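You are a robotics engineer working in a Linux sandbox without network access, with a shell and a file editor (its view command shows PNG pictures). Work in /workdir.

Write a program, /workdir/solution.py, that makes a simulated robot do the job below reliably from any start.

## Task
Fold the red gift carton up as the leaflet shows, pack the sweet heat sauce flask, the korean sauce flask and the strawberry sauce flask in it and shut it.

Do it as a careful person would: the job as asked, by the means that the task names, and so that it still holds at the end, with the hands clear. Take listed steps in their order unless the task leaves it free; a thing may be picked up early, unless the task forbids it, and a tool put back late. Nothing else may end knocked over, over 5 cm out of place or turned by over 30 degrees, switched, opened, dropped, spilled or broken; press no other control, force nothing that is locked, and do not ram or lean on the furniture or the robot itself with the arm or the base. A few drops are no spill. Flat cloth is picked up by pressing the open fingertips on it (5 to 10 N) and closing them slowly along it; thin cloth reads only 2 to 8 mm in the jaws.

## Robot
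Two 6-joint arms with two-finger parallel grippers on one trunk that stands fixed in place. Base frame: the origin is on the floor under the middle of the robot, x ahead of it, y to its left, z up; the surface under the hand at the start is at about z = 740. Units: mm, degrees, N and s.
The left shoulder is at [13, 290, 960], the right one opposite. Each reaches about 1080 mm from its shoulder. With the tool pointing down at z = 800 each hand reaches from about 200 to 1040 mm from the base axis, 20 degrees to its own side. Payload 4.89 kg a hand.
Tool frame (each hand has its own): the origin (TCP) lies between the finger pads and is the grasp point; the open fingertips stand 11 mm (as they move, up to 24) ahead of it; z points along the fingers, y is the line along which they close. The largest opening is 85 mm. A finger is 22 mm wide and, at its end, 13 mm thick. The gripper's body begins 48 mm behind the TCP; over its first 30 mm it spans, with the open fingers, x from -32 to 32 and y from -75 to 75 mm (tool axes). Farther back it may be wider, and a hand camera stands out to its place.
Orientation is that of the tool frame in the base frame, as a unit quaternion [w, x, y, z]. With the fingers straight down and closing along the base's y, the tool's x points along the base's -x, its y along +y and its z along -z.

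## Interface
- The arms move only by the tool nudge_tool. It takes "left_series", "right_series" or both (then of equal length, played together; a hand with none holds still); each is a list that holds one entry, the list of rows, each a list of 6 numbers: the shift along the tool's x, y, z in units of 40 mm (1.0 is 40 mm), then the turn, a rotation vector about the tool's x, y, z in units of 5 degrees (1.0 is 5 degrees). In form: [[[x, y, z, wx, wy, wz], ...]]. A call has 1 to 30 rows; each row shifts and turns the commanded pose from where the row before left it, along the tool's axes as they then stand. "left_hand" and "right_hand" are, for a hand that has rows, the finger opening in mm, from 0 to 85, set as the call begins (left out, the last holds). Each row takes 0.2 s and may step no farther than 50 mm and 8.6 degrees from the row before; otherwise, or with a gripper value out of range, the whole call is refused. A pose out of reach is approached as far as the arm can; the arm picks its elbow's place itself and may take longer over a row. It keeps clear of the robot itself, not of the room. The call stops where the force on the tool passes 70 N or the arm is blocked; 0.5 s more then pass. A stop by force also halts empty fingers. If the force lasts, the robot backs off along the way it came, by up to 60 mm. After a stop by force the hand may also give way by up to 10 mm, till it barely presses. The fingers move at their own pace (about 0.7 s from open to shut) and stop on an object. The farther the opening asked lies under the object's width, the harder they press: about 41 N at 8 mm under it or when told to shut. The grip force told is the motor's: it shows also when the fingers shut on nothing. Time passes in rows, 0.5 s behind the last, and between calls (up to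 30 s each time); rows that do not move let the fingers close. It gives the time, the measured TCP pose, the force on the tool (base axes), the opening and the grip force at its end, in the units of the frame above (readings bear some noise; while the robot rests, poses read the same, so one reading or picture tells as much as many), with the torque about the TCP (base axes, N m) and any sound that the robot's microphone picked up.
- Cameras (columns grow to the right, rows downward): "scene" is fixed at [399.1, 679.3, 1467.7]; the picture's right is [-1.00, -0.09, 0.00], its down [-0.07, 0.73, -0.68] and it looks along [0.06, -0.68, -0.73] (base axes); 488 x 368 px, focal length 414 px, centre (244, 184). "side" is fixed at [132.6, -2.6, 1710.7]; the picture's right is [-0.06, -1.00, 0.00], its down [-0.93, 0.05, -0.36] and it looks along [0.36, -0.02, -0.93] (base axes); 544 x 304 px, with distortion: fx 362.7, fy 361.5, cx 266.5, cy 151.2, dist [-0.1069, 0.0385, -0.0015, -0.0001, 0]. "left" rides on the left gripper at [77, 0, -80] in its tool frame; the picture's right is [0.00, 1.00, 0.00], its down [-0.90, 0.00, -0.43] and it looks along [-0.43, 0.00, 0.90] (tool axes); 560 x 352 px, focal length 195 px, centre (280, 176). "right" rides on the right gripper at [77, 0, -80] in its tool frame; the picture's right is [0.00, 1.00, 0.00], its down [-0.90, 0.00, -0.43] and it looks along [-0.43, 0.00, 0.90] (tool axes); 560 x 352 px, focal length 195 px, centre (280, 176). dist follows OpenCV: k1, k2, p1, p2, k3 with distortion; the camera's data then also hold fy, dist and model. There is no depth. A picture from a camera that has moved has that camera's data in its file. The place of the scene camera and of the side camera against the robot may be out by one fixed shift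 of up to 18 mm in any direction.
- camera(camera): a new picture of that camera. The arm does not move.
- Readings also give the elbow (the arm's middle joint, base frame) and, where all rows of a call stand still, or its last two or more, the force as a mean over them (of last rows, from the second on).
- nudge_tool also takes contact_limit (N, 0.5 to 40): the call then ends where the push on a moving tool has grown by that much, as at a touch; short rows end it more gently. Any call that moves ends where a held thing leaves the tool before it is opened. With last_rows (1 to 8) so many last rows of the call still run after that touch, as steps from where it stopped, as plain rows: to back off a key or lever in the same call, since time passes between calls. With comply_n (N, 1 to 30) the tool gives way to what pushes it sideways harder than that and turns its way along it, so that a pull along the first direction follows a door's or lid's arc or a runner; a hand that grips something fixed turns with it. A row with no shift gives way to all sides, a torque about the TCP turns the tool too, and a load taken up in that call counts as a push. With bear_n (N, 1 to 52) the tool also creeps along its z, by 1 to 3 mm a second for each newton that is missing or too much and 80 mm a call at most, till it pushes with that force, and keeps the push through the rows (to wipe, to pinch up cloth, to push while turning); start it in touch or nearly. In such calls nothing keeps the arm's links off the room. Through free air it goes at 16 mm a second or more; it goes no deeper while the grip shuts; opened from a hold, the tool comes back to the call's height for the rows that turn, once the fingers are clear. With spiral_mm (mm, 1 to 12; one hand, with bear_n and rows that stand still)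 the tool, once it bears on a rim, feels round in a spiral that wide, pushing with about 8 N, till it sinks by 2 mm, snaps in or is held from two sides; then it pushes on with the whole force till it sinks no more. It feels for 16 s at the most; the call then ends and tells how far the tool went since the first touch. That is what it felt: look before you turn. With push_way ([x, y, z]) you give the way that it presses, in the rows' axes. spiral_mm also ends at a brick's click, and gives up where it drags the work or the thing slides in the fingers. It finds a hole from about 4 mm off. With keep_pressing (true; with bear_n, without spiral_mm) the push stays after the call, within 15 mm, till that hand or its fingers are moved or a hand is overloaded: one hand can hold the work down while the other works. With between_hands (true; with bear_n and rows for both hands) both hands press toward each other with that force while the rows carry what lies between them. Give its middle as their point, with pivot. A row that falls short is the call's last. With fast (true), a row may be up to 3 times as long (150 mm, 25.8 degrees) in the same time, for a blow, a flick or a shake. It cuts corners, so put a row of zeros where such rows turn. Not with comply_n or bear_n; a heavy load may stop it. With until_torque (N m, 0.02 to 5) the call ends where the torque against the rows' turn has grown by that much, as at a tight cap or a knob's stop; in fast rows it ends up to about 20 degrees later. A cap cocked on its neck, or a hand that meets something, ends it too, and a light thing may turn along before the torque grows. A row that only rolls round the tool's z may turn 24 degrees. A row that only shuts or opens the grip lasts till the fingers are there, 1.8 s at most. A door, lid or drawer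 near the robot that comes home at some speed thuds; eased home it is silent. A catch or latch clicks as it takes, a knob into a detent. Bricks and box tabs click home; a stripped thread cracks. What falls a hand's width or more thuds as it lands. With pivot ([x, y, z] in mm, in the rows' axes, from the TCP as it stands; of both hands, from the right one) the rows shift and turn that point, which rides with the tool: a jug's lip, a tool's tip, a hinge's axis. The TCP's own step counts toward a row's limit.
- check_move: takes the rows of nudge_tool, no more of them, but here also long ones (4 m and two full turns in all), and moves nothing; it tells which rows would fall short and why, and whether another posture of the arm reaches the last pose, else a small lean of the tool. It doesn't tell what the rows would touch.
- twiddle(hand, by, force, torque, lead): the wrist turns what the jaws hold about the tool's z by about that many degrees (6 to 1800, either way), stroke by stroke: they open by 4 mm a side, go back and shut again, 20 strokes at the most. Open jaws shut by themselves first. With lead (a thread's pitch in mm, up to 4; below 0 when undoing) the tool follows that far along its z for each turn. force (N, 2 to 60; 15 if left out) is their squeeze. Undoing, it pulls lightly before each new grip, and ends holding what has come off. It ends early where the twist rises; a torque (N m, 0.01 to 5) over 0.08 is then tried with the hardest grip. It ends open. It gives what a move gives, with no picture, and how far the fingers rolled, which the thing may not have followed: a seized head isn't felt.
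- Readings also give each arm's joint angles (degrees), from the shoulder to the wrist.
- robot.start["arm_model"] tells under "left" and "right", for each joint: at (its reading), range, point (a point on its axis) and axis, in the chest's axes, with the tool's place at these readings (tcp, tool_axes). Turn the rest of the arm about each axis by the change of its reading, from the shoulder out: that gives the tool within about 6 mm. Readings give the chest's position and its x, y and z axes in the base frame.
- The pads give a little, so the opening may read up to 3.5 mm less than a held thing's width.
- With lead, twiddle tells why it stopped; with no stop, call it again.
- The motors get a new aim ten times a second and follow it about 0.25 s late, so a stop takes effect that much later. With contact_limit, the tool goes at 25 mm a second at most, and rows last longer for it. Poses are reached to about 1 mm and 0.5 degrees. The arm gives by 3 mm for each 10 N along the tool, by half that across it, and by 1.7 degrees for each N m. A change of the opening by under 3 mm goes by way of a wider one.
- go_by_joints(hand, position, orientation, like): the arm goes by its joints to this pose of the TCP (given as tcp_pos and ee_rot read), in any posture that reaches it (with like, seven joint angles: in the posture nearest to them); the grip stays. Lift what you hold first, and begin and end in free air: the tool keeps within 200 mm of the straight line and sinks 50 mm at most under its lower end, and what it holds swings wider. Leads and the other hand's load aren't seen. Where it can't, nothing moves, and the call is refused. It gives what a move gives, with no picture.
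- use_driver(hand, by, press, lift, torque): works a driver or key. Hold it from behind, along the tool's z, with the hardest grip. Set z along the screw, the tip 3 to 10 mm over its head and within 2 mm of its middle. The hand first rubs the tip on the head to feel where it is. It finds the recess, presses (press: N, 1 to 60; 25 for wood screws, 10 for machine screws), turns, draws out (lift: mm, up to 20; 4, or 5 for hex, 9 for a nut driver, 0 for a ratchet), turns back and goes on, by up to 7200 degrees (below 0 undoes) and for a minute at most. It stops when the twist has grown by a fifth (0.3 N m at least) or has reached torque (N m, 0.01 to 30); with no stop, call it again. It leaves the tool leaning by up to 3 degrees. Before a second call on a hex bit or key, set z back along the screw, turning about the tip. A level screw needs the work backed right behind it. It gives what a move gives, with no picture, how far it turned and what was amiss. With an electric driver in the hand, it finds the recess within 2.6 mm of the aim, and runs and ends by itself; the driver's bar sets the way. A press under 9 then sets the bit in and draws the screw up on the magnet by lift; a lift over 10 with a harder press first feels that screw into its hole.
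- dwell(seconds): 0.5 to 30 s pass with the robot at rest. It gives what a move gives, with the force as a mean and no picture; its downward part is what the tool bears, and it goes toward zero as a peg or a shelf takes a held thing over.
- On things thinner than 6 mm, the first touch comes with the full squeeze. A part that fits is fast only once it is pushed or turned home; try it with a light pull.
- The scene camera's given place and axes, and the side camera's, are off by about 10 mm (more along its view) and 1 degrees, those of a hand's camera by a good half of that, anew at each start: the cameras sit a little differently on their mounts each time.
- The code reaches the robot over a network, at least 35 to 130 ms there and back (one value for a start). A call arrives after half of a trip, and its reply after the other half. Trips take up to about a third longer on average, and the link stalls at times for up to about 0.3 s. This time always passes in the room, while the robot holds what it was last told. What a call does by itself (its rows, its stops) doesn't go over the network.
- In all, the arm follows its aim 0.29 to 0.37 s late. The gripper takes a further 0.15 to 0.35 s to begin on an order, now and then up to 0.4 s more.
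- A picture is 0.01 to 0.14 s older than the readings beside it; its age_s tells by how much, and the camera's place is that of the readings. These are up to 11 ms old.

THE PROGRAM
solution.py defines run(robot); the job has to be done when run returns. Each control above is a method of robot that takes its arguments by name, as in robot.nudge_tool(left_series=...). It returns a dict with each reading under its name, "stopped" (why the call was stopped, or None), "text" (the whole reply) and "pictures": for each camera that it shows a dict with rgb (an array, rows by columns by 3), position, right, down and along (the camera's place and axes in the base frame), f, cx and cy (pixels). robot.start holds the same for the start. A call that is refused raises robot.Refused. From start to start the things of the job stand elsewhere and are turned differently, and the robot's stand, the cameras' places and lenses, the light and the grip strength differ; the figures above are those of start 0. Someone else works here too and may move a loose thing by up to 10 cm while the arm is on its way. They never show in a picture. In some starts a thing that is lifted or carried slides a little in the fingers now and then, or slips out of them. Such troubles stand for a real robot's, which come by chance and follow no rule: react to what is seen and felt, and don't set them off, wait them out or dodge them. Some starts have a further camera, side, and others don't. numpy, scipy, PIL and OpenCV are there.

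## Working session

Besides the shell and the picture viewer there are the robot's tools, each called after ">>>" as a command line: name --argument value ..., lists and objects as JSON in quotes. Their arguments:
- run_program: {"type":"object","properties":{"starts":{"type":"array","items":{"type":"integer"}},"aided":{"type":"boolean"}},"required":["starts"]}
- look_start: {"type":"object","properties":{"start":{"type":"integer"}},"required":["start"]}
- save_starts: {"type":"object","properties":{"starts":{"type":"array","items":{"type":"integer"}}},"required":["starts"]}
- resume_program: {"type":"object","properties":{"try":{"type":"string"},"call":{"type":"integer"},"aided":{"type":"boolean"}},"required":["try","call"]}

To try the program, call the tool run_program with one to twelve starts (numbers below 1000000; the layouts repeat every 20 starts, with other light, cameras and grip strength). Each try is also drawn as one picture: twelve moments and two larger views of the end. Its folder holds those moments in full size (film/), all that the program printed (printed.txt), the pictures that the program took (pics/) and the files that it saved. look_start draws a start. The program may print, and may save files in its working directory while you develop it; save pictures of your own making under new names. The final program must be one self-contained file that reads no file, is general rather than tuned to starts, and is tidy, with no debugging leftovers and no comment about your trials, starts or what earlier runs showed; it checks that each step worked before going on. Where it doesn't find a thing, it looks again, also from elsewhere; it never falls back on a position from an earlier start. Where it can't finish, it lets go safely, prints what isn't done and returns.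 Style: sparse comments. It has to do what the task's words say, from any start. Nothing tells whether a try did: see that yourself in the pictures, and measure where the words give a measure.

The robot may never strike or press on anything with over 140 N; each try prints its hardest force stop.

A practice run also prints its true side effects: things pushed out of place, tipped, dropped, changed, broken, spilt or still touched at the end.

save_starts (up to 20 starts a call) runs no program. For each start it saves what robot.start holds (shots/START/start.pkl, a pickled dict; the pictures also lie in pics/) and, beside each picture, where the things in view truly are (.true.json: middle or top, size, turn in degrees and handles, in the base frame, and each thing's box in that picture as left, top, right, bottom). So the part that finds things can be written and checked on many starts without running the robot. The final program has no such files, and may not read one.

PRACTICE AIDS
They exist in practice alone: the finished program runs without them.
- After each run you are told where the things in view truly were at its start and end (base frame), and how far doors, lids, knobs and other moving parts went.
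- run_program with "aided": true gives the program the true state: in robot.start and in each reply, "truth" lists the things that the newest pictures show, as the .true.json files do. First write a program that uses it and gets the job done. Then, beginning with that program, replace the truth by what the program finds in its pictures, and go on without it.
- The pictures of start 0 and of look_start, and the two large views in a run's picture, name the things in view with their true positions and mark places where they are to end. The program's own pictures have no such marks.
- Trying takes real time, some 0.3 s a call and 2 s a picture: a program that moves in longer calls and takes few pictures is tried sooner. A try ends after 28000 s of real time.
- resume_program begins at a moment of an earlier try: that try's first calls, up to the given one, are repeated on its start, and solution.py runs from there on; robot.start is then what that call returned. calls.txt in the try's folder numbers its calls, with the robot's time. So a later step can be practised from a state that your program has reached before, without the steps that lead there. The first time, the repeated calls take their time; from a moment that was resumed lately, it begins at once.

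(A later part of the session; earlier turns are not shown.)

```bash
cd /workdir; ls; cat b.sh; wc -l *.py
```

```text
b.sh
core.py
dev.py
dry.py
e1.py
e10.py
e11.py
e12.py
e2.py
e3.py
e4.py
e5.py
e6.py
e7.py
e8.py
e9.py
eyes.py
feas.py
final.py
flask.py
flask_v1.py
fo.py
ft.py
fv.py
hands.py
ht.py
it.py
job.py
job_old.py
kin.py
last.sh
lay.py
lg.sh
lib.py
lib0.py
lid.py
log.txt
logs.sh
m.py
mock.py
mont.py
old
ortho.py
pics
pt.py
runs
shots
show.py
sn.py
solution.py
start0
t1.py
t2.py
t3.py
t4.py
t5.py
t6.py
t7.py
table.py
tr.py
tt.py
tt2.py
v
vp.py
vt.py
vt2.py
vw.py
cat core.py eyes.py flask.py table.py hands.py job.py lid.py > final.py
if [ "$1" = final ]; then cp final.py solution.py; else cat final.py dev.py > solution.py; [ "$1" = short ] && echo SHORT=1 >> solution.py; [ "$1" = exp ] && echo EXP=1 >> solution.py; fi
wc -l solution.py
   154 core.py
   110 dev.py
    37 dry.py
    33 e1.py
    49 e10.py
    38 e11.py
    28 e12.py
    27 e2.py
    33 e3.py
    31 e4.py
    27 e5.py
    20 e6.py
    50 e7.py
    27 e8.py
    62 e9.py
   233 eyes.py
    94 feas.py
  1355 final.py
    46 flask.py
    35 flask_v1.py
    21 fo.py
    31 ft.py
    14 fv.py
   204 hands.py
    22 ht.py
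    13 it.py
   367 job.py
    70 job_old.py
    35 kin.py
    24 lay.py
    95 lib.py
    13 lib0.py
   279 lid.py
    47 m.py
    91 mock.py
    14 mont.py
    32 ortho.py
    12 pt.py
    12 show.py
     8 sn.py
  1355 solution.py
    10 t1.py
    13 t2.py
    15 t3.py
    15 t4.py
     7 t5.py
    21 t6.py
    11 t7.py
    72 table.py
     6 tr.py
    28 tt.py
    12 tt2.py
    13 vp.py
    37 vt.py
    15 vt2.py
    19 vw.py
  5542 total
```

```bash
cd /workdir; cat lid.py
```

```text
class Job(Walls):
    """Packs the box and shuts it."""

    def seek(self, name):
        """Looks for a flask from one place after another, over the tray and on the way to the box."""
        x = max(400, self.table.front + 180)
        for dx, y, roll in ((0, -130, 0), (80, -200, 25), (40, 40, 0), (110, -60, -50), (20, 150, -30), (0, -220, 50)):
            M = self.C.T @ turn(EZ, roll) @ tool(-EX)
            self.travel({R: (self.local(vec(x + dx, y, TABLE + 190)), M, 85)}, 170)
            found = find_flask(self.picture(R), name, vec(x + dx, y), 260)
            if found and found[0][0] < self.table.back - 240 and (abs(self.local(found[0])[:2]) > (85, 55)).any():
                yield found

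    def draw_clear(self, cap, M):
        """Draws a flask away, by its cap, from the thing that a finger has come down on. Returns by how much."""
        self.shift(R, -EZ * 3, still=2, loaded=True)
        twist = self.C.T @ self.read(R, 'ft_torque')
        aside = M[:, 1] * np.sign(np.cross(twist, EZ) @ M[:, 1]) * 22
        self.shift(R, EZ * 25, step=15)
        self.go(R, [(cap + EZ * 36, M)], 26, still=3)
        self.go(R, [(cap + EZ * 22, M), (cap, M)], step=5, contact_limit=6)
        start = self.tip(R)
        if self.grip(R, 0) > 8:
            self.shift(R, aside + EZ, step=5, contact_limit=4)
        self.shift(R, EZ * 60, gap=26, wait=4, step=20)
        return self.C @ (self.tip(R) - start) * (1, 1, 0)

    def pick(self, name, place, yaw):
        def above(height, along=0):
            axis = end * vec(cos(yaw), sin(yaw), 0)
            return vec(*self.local(place + axis * along)[:2], height), self.C.T @ tool(axis)

        for height, along, gap in ((70, 0, 70), (105, -30, 70), (70, 0, 66), (120, 30, 60), (70, 0, 58), (70, 0, 66)):
            end = 1 if cos(yaw - 225) > 0 else -1  # keeps the wrist off its stops
            self.travel({R: (*above(height, along), gap)}, 130)
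            found = find_flask(self.picture(R), name, place, 110)
            if found:
                moved = np.linalg.norm(found[0] - place) > 15 or cos(found[1] - yaw) < cos(15)
                place, yaw = found
                if moved:
                    continue
                # The open fingers stay over the tray's rim; they go deeper once they are close to the flask.
                low = 16.5 - 5 * (self.table.room(self.table.things, [(0, 0)], place) > 5)
                self.go(R, [above(55), above(32)], step=20)
                self.go(R, [above(low)], step=5, contact_limit=6)
                if self.tip(R)[2] > low + 3:
                    self.go(R, [above(self.tip(R)[2] + 6)])
                self.grip(R, 55, 2)
                self.go(R, [above(low - 7)], step=2, contact_limit=4)
                if self.tip(R)[2] > low + 2.5:
                    place = place + self.draw_clear(*above(low - 9, 48 * end))
                elif 44 < self.grip(R, 0) < 54:
                    return True
                else:
                    self.go(R, [above(70)], gap, wait=3, step=20)
            elif height > 70:
                break
        return False

    def stow(self, name, level):
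        """Carries the held flask low over the table and sets it into the box. Returns whether it got there."""
        M, place = tool(EX), vec(0, -3, 0)
        over = self.world(place + EZ * 100, M, 50)
        if self.tip(R)[0] > 200:
            way = self.route(R, vec(195, -3, 42), M, 50, 42) + [self.world(vec(150, -3, 100), M, 50), over]
        else:
            way = self.route(R, place + EZ * 100, M, 50, 100)
        self.play({R: way}, still=1, step=44)
        arrived = self.opening(R) > 40
        self.look()
        if self.opening(R) > 40:
            found = find_flask(self.views[1], name, self.pose(R)[0], 25, self.tip(R)[2] + 12)
            if found:
                place[0] = (self.tip(R) - self.local(found[0]))[0]
            self.go(R, [(place + EZ * 100, M), (place + EZ * 62, M)], step=20)
            self.go(R, [(place + EZ * max(31, 7 + 17 * level), M)], step=5, contact_limit=3)
        self.go(R, [(self.tip(R) + EZ * 2, M), (place + EZ * 110, M)], 57, wait=3, step=30)
        return arrived

    def on_top(self, level):
        """Whether this flask's label shows in the box, and not that of the one packed before it."""
        for tip in (vec(0, -3, 110), vec(-25, -20, 130)):
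            self.travel({R: (tip, tool(EX), 85)}, 130)
            view = self.picture(R)
            seen = [k for k in range(level + 1) if find_flask(view, FLASKS[k], self.O, 40, 20 + 17 * k)]
            if seen == [level]:
                return True
        return False

    def pack(self, level):
        name = FLASKS[level]
        for _ in range(6):
            if not any(self.pick(name, *found) for found in self.seek(name)):
                break
            if self.stow(name, level):
                return
        if not self.on_top(level):
            raise Failed('the %s flask cannot be picked up' % name)

    @staticmethod
    def edgewise(wall, lid, d, flap=None):
        """Fingertips astride the lid, d from its hinge, or astride the tuck flap, d from the flap's hinge."""
        z = -wall_way(lid + (flap or 0))
        p = vec(0, 51.5, 1.5) + 71 * wall_way(wall) - z * d + (0 if flap is None else 99.7 * wall_way(lid))
        y = np.cross(EX, z)
        return p, turn(y, 0 if flap is None else 25) @ np.c_[-EX, y, z]

    def raise_lid(self):
        """Forks the tuck flap's left edge, swings the lid upright and takes it between the fingers."""
        def at(deg, off, depth=25):
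            z = vec(sin(50), 0, -cos(50))
            y = unit(np.cross(wall_way(deg), z))
            return self.edgewise(self.angle('back'), deg, 135)[0] - EX * 66.5 + z * depth - y * off, np.c_[np.cross(y, z), y, z]

        self.approach({L: (*at(self.slope(), 10, -30), 70), R: (vec(81, -22, 92), tool(-EY, -EY * 0.3), 0)}, 150)
        self.hold_down(R, 20, 75)
        self.go(L, [at(self.slope(), 10)], step=20)
        self.go(L, [at(t, 33) for t in steps(self.slope(), 86, 7)], step=25)
        self.go(L, [at(90, 0)], 10, step=11, still=1)
        self.go(L, [self.edgewise(self.angle('back'), 90, d) for d in (118, 97)], step=20)
        self.go(L, [self.edgewise(self.angle('back'), 90, 94)], 0, still=2)
        if not self.on_card(L):
            raise Failed('the lid cannot be gripped')
        self.travel({R: (vec(190, 40, 150), tool(EX, EX), 0)}, 100)
        self.go(L, [self.edgewise(88, t, 94) for t in np.r_[steps(90, 122, 7), steps(122, 90, 7)]])
        self.expect({'back': 87, 'lid': 4, 'flap': -1}, 3)

    def slope(self):
        return self.angle('back') + self.angle('lid')

    def take_lid(self, s):
        p, M = self.edgewise(88, 90, 125)
        self.approach({s: (p + s * EX * 125, M, 76)}, 175)
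        self.go(s, [(p, M)], step=30)
        self.go(s, [(p, M), self.edgewise(88, 90, 97)], 10, wait=3, step=15)
        self.go(s, [self.edgewise(88, 90, 94)], 0, still=2)
        if not self.on_card(s):
            raise Failed('the lid cannot be gripped')

    def wing(self, s):
        def at(deg):
            M = tool(s * EX, vec(s, np.interp(deg, (70, 150), (0, -0.85)), 0))
            u, n = s * EX * cos(deg) - EY * sin(deg), s * EX * sin(deg) + EY * cos(deg)
            return self.behind(vec(72 * s, 55, 128), u, n, 62, 42, M), M

        name = HAND[s] + ' wing'
        for _ in range(3):
            p, M = at(-16)
            self.travel({s: (p + s * EX * 50, M, 0)}, 160)
            self.go(s, [(p, M)] + sweep(at, 8, [-16], [170]), step=25, still=15)
            p, M = at(80)
            self.go(s, sweep(at, 8, [170], [80]) + [(p + s * EX * 70, M)], step=30)
            self.travel({s: (vec(s * 125, -30, 195), tool(-EY, -EY * 0.4), 0)}, 140)
            self.expect({name: 88})
            if self.confirm(name, 76, 115, 60, 30, 0):
                return
        raise Failed('the %s does not stay folded' % name)

    def wings(self):
        self.raise_lid()
        self.wing(R)
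        p, M = self.edgewise(88, 90, 112)
        self.go(L, [(p, M), (p - EX * 250, M)], 40, wait=3)
        self.take_lid(R)
        self.wing(L)

    def hold_rim(self, s):
        """Holds the box down by a side wall without pushing that wall inward."""
        self.approach({s: (vec(s * 88, -15, 92), tool(s * EX, s * EX * tan(21)), 0)}, 100)
        self.hold_down(s, 28, 68)
        for _ in range(3):
            push = self.felt(s)[0]
            if s * push > 3:
                self.shift(s, EX * push * 0.25, still=2, loaded=True)

    def flap(self):
        self.hold_rim(L)
        self.go(R, [self.edgewise(88, 90, 120), self.edgewise(88, 90, 24, 0)], 16, wait=2, step=16)
        self.grip(R, 0, 2)
        self.go(R, [self.edgewise(88, np.interp(t, (0, 50), (90, 62)), 24, t) for t in steps(0, 116, 7)])
        self.go(R, [self.edgewise(88, np.interp(t, (62, 116), (98, 62)), 24, t) for t in steps(116, 62, 7)])
        self.go(R, [self.edgewise(88, 98, 95, 62)], 30, wait=2, step=25)
        self.expect({'lid': 6, 'flap': 58})
        if not self.confirm('flap', 40, 100, 25, 0):
            raise Failed('the tuck flap does not stay folded')

    def closing(self, gap):
        """One finger bears on the lid and the other on the tuck flap, which it steers in behind the front wall."""
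        def on_lid(lid, r):
            return vec(-10, 53, 72.5) + (99.7 - r) * wall_way(lid) + 1.5 * wall_way(lid - 90)

        def astride(lid, flap, r):
            a = on_lid(lid, np.sqrt((gap - 2) ** 2 - (r * sin(flap)) ** 2) - r * cos(flap))
            b = on_lid(lid, 0) - 1.5 * wall_way(lid - 90) + r * wall_way(lid + flap) + 1.5 * wall_way(lid + flap - 90)
            y = unit(a - b)
            return (a + b) / 2, np.c_[-EX, y, np.cross(y, EX)]

        # The lid goes first: bent forward, it is stiff enough for the flap to be folded against it.
        first = np.clip(self.slope() - 4, 60, 86), 80, 50
        stations = (100, 73, 48), (116, 76, 47), (124, 90, 47), (127, 106, 47), (131, 122, 45), (140, 121, 43), (152, 118, 42)
        p, M = astride(*first)
        steer = [(p - M[:, 2] * 45, M), (p, M)] + sweep(astride, 5, first, *stations)
        flat = tool(-EX, EY * tan(10))
        push = [(on_lid(t, 45) - flat[:, 1] * gap / 2, flat) for t in (153, 157, 161, 165, 169, 172)]
        return steer + push[1:] if self.slope() < 150 else push

    def close(self, gap=56):
        self.approach({L: (*self.closing(gap)[0], gap)}, 240)
        way = self.closing(gap)
        self.go(L, way, step=8, astep=4, contact_limit=16)
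        if np.linalg.norm(self.tip(L) - way[-1][0]) < 6:
            self.go(L, [], still=8, bear_n=15, push_way=-EZ)
        tip, M = self.tip(L), self.axes(L)
        self.go(L, [(tip - M[:, 2] * d, M) for d in (*range(3, 31, 3), 45, 70)], loaded=True)

    def reopen(self):
        """Pushes a half-shut lid back by the tuck flap's end, so that it comes to rest upright."""
        def at(lid, off=0):
            M = tool(-EY, EY * tan(np.clip(168 - lid - self.angle('flap'), -20, 32)))
            return self.edgewise(self.angle('back'), lid, 65, self.angle('flap'))[0] + M @ (11 + off, 25, 18), M

        self.approach({L: (*at(self.slope(), 25), 0)}, 225)
        self.go(L, [at(self.slope(), 25)] + sweep(at, 6, [self.slope()], [55], [100]) + [at(100, 25)], step=20)
        self.go(L, [(self.tip(L) - EX * 130, self.axes(L))])

    def inspect(self):
        """Whether the box is shut, seen from so high up that the fingers do not hide a raised lid."""
        def votes(angles):
            q = self.q.copy()
            q[[self.index['lid'], self.index['flap']]] = angles
            return self.eyes.favour(views, self.q, q)

        self.travel({s: (vec(s * 160, -10, 205), tool(s * EX, s * EX * tan(38)), 0) for s in HAND}, 200, R)
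        views = [self.picture(s) for s in HAND]
        self.expect({'back': 87, 'lid': 92, 'flap': 88}, 3, 1)
        lid, flap = max([(92, 88)] + [(lid, flap) for lid in range(-40, 85, 6) for flap in (58, 100)], key=votes)
        self.expect({'lid': lid, 'flap': flap})
        return self.look() > 0.6 and self.slope() > 172

    def shut(self):
        self.go(R, [(vec(190, -40, 205), tool(-EY))], 0)
        for _ in range(11):
            self.hold_rim(R)
            if 100 < self.slope() < 150:
                self.reopen()
            else:
                self.close()
            if self.inspect():
                return
        raise Failed('the lid does not stay shut')

    def let_go(self):
        self.pressing.clear()
        for s in HAND:
            with suppress(Failed, self.robot.Refused):
                if self.gap[s] == 0 and self.opening(s) > 40:
                    self.shift(s, EZ * (10 - self.tip(s)[2]), step=5, contact_limit=3)
                p, M = self.pose(s)
                if p[2] < TABLE + 260:
                    away = p - M[:, 2] * 45
                    self.play({s: [(away, M), (away + EZ * 90, M)]}, {s: 62}, wait=4, step=15)


def run(robot):
    job = Job(robot)
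    stages = [('find the carton', job.survey), ('raise the back wall', job.back_wall), ('raise the front wall', job.front_wall),
              ('fold the ears in', job.ears), ('raise the outer walls', job.outer_walls), ('lock the inner walls', job.inner_walls),
              *(('pack the %s flask' % name, partial(job.pack, k)) for k, name in enumerate(FLASKS)),
              ('fold the wings', job.wings), ('fold the tuck flap', job.flap), ('shut the lid', job.shut)]
    for k, (_, stage) in enumerate(stages):
        try:
            stage()
        except (Failed, robot.Refused) as trouble:
            job.let_go()
            print('Stopped: %s. Not done: %s.' % (trouble, ', '.join(what for what, _ in stages[k:])))
            return
    print('The carton is folded, packed and shut.')
```

```bash
cd /workdir; cat core.py hands.py
```

```text
import re
from collections import namedtuple
from contextlib import suppress
from functools import partial

import cv2
import numpy as np
from scipy.spatial.transform import Rotation as Rot

TABLE = 740.0
HAND = {-1: 'left', 1: 'right'}
L, R = -1, 1


def vec(*v):
    return np.array(v, float)


EX, EY, EZ = np.eye(3)
GIVE = vec(0.15, 0.15, 0.3)  # mm for each newton, along the tool's axes


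def unit(v):
    v = np.asarray(v, float)
    return v / np.linalg.norm(v)


def turn(axis, deg):
    return Rot.from_rotvec(unit(axis) * np.radians(deg)).as_matrix()


def cos(deg):
    return np.cos(np.radians(deg))


def sin(deg):
    return np.sin(np.radians(deg))


def tan(deg):
    return np.tan(np.radians(deg))


def tool(xdir, lean=(0, 0, 0)):
    """Tool axes, fingers down; lean is how far the body stands off the tips per unit of height."""
    z = -unit(EZ + np.asarray(lean, float))
    x = unit(xdir - z * (z @ xdir))
    return np.c_[x, np.cross(z, x), z]


def reach(gap):
    """How far the fingertips stand ahead of the TCP."""
    return np.sqrt(57.5 ** 2 - (gap / 2 - 5.7) ** 2) - 33.1


def steps(a, b, size):
    return np.linspace(a, b, 1 + max(1, int(np.ceil(abs(b - a) / size))))[1:]


def sweep(pose, size, *stations):
    """The poses from station to station, each station being pose's arguments."""
    pairs = zip(np.array(stations, float), np.array(stations[1:], float))
    return [pose(*(a + (b - a) * t)) for a, b in pairs for t in steps(0, 1, size / abs(b - a).max())]


class Failed(Exception):
    pass


class Arms:
    def __init__(self, robot):
        self.robot = robot
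        self.now = dict(robot.start)
        self.gap = {s: 85.0 for s in HAND}
        self.pressing = {}
        self.clicks = 0

    def read(self, s, name):
        return np.array(self.now[HAND[s] + '_' + name], float)

    def pose(self, s):
        w, x, y, z = self.read(s, 'ee_rot')
        return self.read(s, 'tcp_pos'), Rot.from_quat([x, y, z, w]).as_matrix()

    def force(self, s):
        return self.read(s, 'mean force' if HAND[s] + '_mean force' in self.now else 'force')

    def take(self, reply):
        self.now = {k: v for k, v in self.now.items() if 'mean force' not in k}
        self.now.update(reply)
        self.clicks += 'click' in reply['text']
        return reply

    def aim(self, s):
        """The pose that the arm is told to hold: the measured one, less what it gives under load."""
        p, M = self.pose(s)
        return p - M @ (M.T @ self.force(s) * GIVE), M

    @staticmethod
    def split(p0, M0, way, step, astep):
        out = []
        for p1, M1 in way:
            w = Rot.from_matrix(M0.T @ M1).as_rotvec()
            n = int(max(1, np.ceil(np.linalg.norm(p1 - p0) / step), np.ceil(np.degrees(np.linalg.norm(w)) / astep)))
            out += [(p0 + (p1 - p0) * i / n, M0 @ Rot.from_rotvec(w * i / n).as_matrix()) for i in range(1, n + 1)]
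            p0, M0 = p1, M1
        return out

    @staticmethod
    def rows(p0, M0, poses):
        out = []
        for p, M in poses:
            w = np.degrees(Rot.from_matrix(M0.T @ M).as_rotvec())
            out.append([float(v) for v in np.r_[M0.T @ (p - p0) / 40, w / 5]])
            p0, M0 = p, M
        return out

    def play(self, ways, gaps=None, step=42, astep=7.5, wait=0, still=0, loaded=False, **options):
        """Takes each hand of ways through its TCP poses, with rows at rest before (wait) and after (still)."""
        loaded = loaded or 'bear_n' in options
        at = {s: self.pose(s) if loaded else self.aim(s) for s in ways}
        poses = {s: [at[s]] * wait + self.split(*at[s], ways[s] or [at[s]], step, astep) for s in ways}
        n = max(map(len, poses.values())) + still
        poses = {s: (poses[s] + poses[s][-1:] * n)[:n] for s in ways}
        self.gap.update(gaps or {})
        done = calls = 0
        while done < n:
            self.keep_hold(ways)
            size = int(np.ceil((n - done) / np.ceil((n - done) / 24)))
            args = dict(options)
            for s in ways:
                origin = at[s] if loaded else self.aim(s)
                part = poses[s][done:done + size]
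                args[HAND[s] + '_series'] = [self.rows(*origin, self.split(*origin, part[:1], 49, 8.5) + part[1:])]
                at[s] = part[-1]
                if not calls and s in (gaps or {}):
                    args[HAND[s] + '_hand'] = float(gaps[s])
            series = [v[0] for k, v in args.items() if k.endswith('_series')]
            for rows in series:
                rows += [[0.0] * 6] * (max(map(len, series)) - len(rows))
            reply = self.take(self.robot.nudge_tool(**args))
            calls += 1
            if 'out of reach' in reply['text']:
                raise Failed('a hand cannot reach its place')
            stop = reply['stopped'] or ''
            if calls < 12 and ('left the tool' in stop or any('(%s hand)' % HAND[s] in stop for s in HAND if s not in ways)):
                row = re.search(r'row (\d+)', stop)
                done += min(size - 1, max(0, int(row.group(1)) - 2)) if row else 0
                at = {s: self.pose(s) for s in ways}
            elif stop:
                break
            else:
                done += size
        return reply


def wall_way(deg):
    return vec(0, cos(deg), sin(deg))


class Hands(Arms):
    """Works in the carton's frame: origin under the middle of the floor, x to the right, y toward the lid."""

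    def __init__(self, robot):
        super().__init__(robot)
        self.eyes = Eyes()
        self.index = self.eyes.shape.index
        self.q, self.doubt, self.drift = np.zeros((3, 3 + len(self.index)))
        self.table = self.views = None

    @property
    def O(self):
        return vec(*self.q[:2], TABLE)

    @property
    def C(self):
        return turn(EZ, self.q[2])

    def picture(self, s):
        return self.eyes.view(s, self.take(self.robot.camera(camera=HAND[s]))['pictures'][HAND[s]])

    def angle(self, name):
        return self.q[self.index[name]]

    def expect(self, angles, doubt=7, drift=2.5):
        for name, deg in angles.items():
            k = self.index[name]
            self.q[k], self.doubt[k], self.drift[k] = deg, doubt, drift

    def look(self, *others, shift=3):
        """Measures the carton; others are sets of angles that it may have instead. Returns how much of it matches."""
        self.views = views = [self.picture(s) for s in HAND]
        doubt = np.hypot(self.doubt, np.r_[shift, shift, shift / 3, self.drift[3:] + 0.2])
        best = self.eyes.fit(views, self.q, doubt)
        if best.share < 0.65:
            moved = self.eyes.search(views, self.q, 112, range(-36, 37, 6), 8)
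            best = max(best, self.eyes.fit(views, moved, np.maximum(doubt, np.r_[8, 8, 4, 0 * doubt[3:]])), key=lambda fit: fit.score)
        for angles in others:
            q, wide = np.r_[best.q[:3], self.q[3:]], doubt.copy()
            for name, deg in angles.items():
                q[self.index[name]], wide[self.index[name]] = deg, 10
            other = self.eyes.fit(views, q, wide)
            q[:] = best.q
            for name in angles:
                q[self.index[name]] = other.q[self.index[name]]
            if other.score > best.score + 5 and self.eyes.favour(views, best.q, q) > 40:
                best = other
        if best.share > 0.5:
            self.q, self.doubt = best.q, np.minimum(best.doubt, 8)
        return best.share

    def confirm(self, name, low, high, *instead):
        """Whether a crease is seen to stand within these bounds, rather than at one of the angles instead."""
        return self.look(*({name: deg} for deg in instead)) > 0.5 and low <= self.angle(name) <= high

    def world(self, tip, M, gap):
        return self.O + self.C @ (tip - M[:, 2] * reach(gap)), self.C @ M

    def local(self, p):
        return self.C.T @ (p - self.O)

    def axes(self, s):
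        return self.C.T @ self.pose(s)[1]

    def opening(self, s):
        return float(self.read(s, 'finger_gap'))

    def tip(self, s):
        p, M = self.pose(s)
        return self.local(p + M[:, 2] * reach(self.opening(s)))

    def felt(self, s):
        return self.C.T @ self.force(s)

    def go(self, s, way, gap=None, **options):
        """Takes the middle of the fingertips along way, a list of (place, tool axes)."""
        g = self.opening(s) if gap is None else gap
        if 'push_way' in options:
            options['push_way'] = [float(v) for v in self.axes(s).T @ unit(options['push_way'])]
        return self.play({s: [self.world(p, M, g) for p, M in way]}, None if gap is None else {s: gap}, **options)

    def shift(self, s, d, **options):
        return self.go(s, [(self.tip(s) + d, self.axes(s))], **options)

    def grip(self, s, gap, rows=3):
        self.play({s: []}, {s: gap}, still=rows)
        return self.opening(s)

    def on_card(self, s):
        return 1.5 < self.opening(s) < 6

    def route(self, s, tip, M, gap, height):
        """TCP poses up to height, over to the place and down to it; the wrist rolls by way of its middle."""
        def parts(A):
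            lean = Rot.align_vectors([A[:, 2]], [-EZ])[0]
            x = lean.inv().apply(A[:, 0])
            least = 50 if s == R else -10
            return np.r_[lean.as_rotvec(), (np.degrees(np.arctan2(x[1], x[0])) - least) % 360 + least]

        (p0, M0), (p1, M1) = self.pose(s), self.world(tip, M, gap)
        a, b = (np.r_[p[:2], max(p[2], TABLE + height + 20)] for p in (p0, p1))
        u, v = parts(M0), parts(M1)
        n = max(np.linalg.norm(b - a) / 44, np.hypot(v[3] - u[3], np.degrees(np.linalg.norm(v[:3] - u[:3]))) / 7, 1)
        way = [(a, M0)] if a[2] > p0[2] + 1 else []
        for t in steps(0, 1, 1 / n):
            w = u + (v - u) * t
            way.append((a + (b - a) * t, Rot.from_rotvec(w[:3]).as_matrix() @ tool(vec(cos(w[3]), sin(w[3]), 0))))
        return way + ([(p1, M1)] if b[2] > p1[2] + 1 else [])

    def travel(self, places, height=110, late=None):
        """Takes each hand of places, {hand: (tips, axes, opening)}, there through free air."""
        for s in set(self.pressing) & set(places):
            self.lift(s)
        ways = {s: self.route(s, *place, height) for s, place in places.items()}
        if late:
            ways[late] = [self.pose(late)] * 5 + ways[late]
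        if self.play(ways, {s: place[2] for s, place in places.items()}, step=46, astep=8)['stopped']:
            raise Failed('a hand met something on its way')

    def approach(self, places, height=110, late=None, restore=None):
        """Travels and looks. Where the carton has been moved meanwhile, calls restore and follows it."""
        for _ in range(3):
            self.travel(places, height, late)
            before = self.q[:3].copy()
            self.look()
            if Table.apart(before, self.q[:3]) < 14:
                return
            if restore:
                restore()

    def hold_down(self, s, force=40, level=3):
        tip, M = self.tip(s), self.axes(s)
        tip[2] = level + 1 + 11 * abs(M[2, 0])
        self.go(s, [(tip, M)])
        self.press(s, force)

    def press(self, s, force):
        """Leaves the hand bearing straight down by the arm's own give."""
        before = self.force(s)
        for _ in range(5):
            lack = force - self.felt(s)[2]
            if abs(lack) < 0.15 * force:
                self.pressing[s] = force
                return
            p, M = self.pose(s)
            aside = (self.force(s) - before) * (0.22, 0.22, 0)
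            self.play({s: [(p - M @ (M[2] * lack * GIVE) + aside, M)]}, step=4, still=2, loaded=True)
        raise Failed('a hand cannot hold the carton down')

    def keep_hold(self, moving):
        for s in set(self.pressing) - set(moving):
            if self.felt(s)[2] < self.pressing[s] / 2:
                self.press(s, self.pressing.pop(s))

    def lift(self, s):
        rise = 14 + 0.3 * self.pressing.pop(s, 0)
        self.go(s, [(self.tip(s) + EZ * rise, self.axes(s))], self.gap[s] and self.gap[s] + 5, loaded=True)

    @staticmethod
    def behind(hinge, u, n, length, r, M, half=13):
        """The middle of a fingertip that bears, r from its hinge, on a panel that runs along u and faces n."""
        corners = np.array([M @ vec(x, y, 0) for x in (-11, 11) for y in (-half, half)])
        depth = corners @ n
        w = np.exp((depth.min() - depth) / 2)
        corner = w @ corners / w.sum()
        up = -M[:, 2]
        clear = max(0, -(length - r) * (up @ n) / (up @ u)) if up @ u > 0.3 else 0
        return hinge + u * (r - corner @ u) + n * (1.5 + clear - depth.min())

    def raise_edge(self, s, edge, out, lengths, M):
        """Presses the fingers' side on a flat panel's cut end and swings it up by friction."""
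        def way(deg):
            return out * cos(deg) + EZ * sin(deg)

        push = 13
        start = edge + out * 17
        parts = (0, 0.6, 1.3, 2, 3, 4, 5.5, 7, 9, 11, 13, 15, 17, 20), np.arange(20, 45, 3), np.arange(44, 60, 3)
        for _ in range(3):
            self.go(s, [(start + EZ * 4, M)])
            for _ in range(3):
                if self.tip(s)[2] > 2:
                    self.go(s, [(start - EZ * 6, M)], contact_limit=3, step=1.5)
            for _ in range(5):
                self.go(s, [], still=4, bear_n=push, push_way=-out)
                if self.felt(s) @ out > 4:
                    break
            for part, length in zip(parts, lengths):
                p, A = self.tip(s) - length * way(part[0]), self.axes(s)
                along = way((part[0] + part[-1]) / 2)
                self.go(s, [(p + length * way(t), A) for t in part[1:]], wait=3 * (part[0] == 0), bear_n=push, push_way=-along)
                slipped = part[0] == 0 and self.felt(s) @ along < 4
                if slipped:
                    break
            self.go(s, [(self.tip(s) + out * 6 + EZ * 4, M), (start + out * 8 + EZ * self.tip(s)[2], M)])
            if not slipped:
                return
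            self.look()
        raise Failed('an edge does not come up')
```

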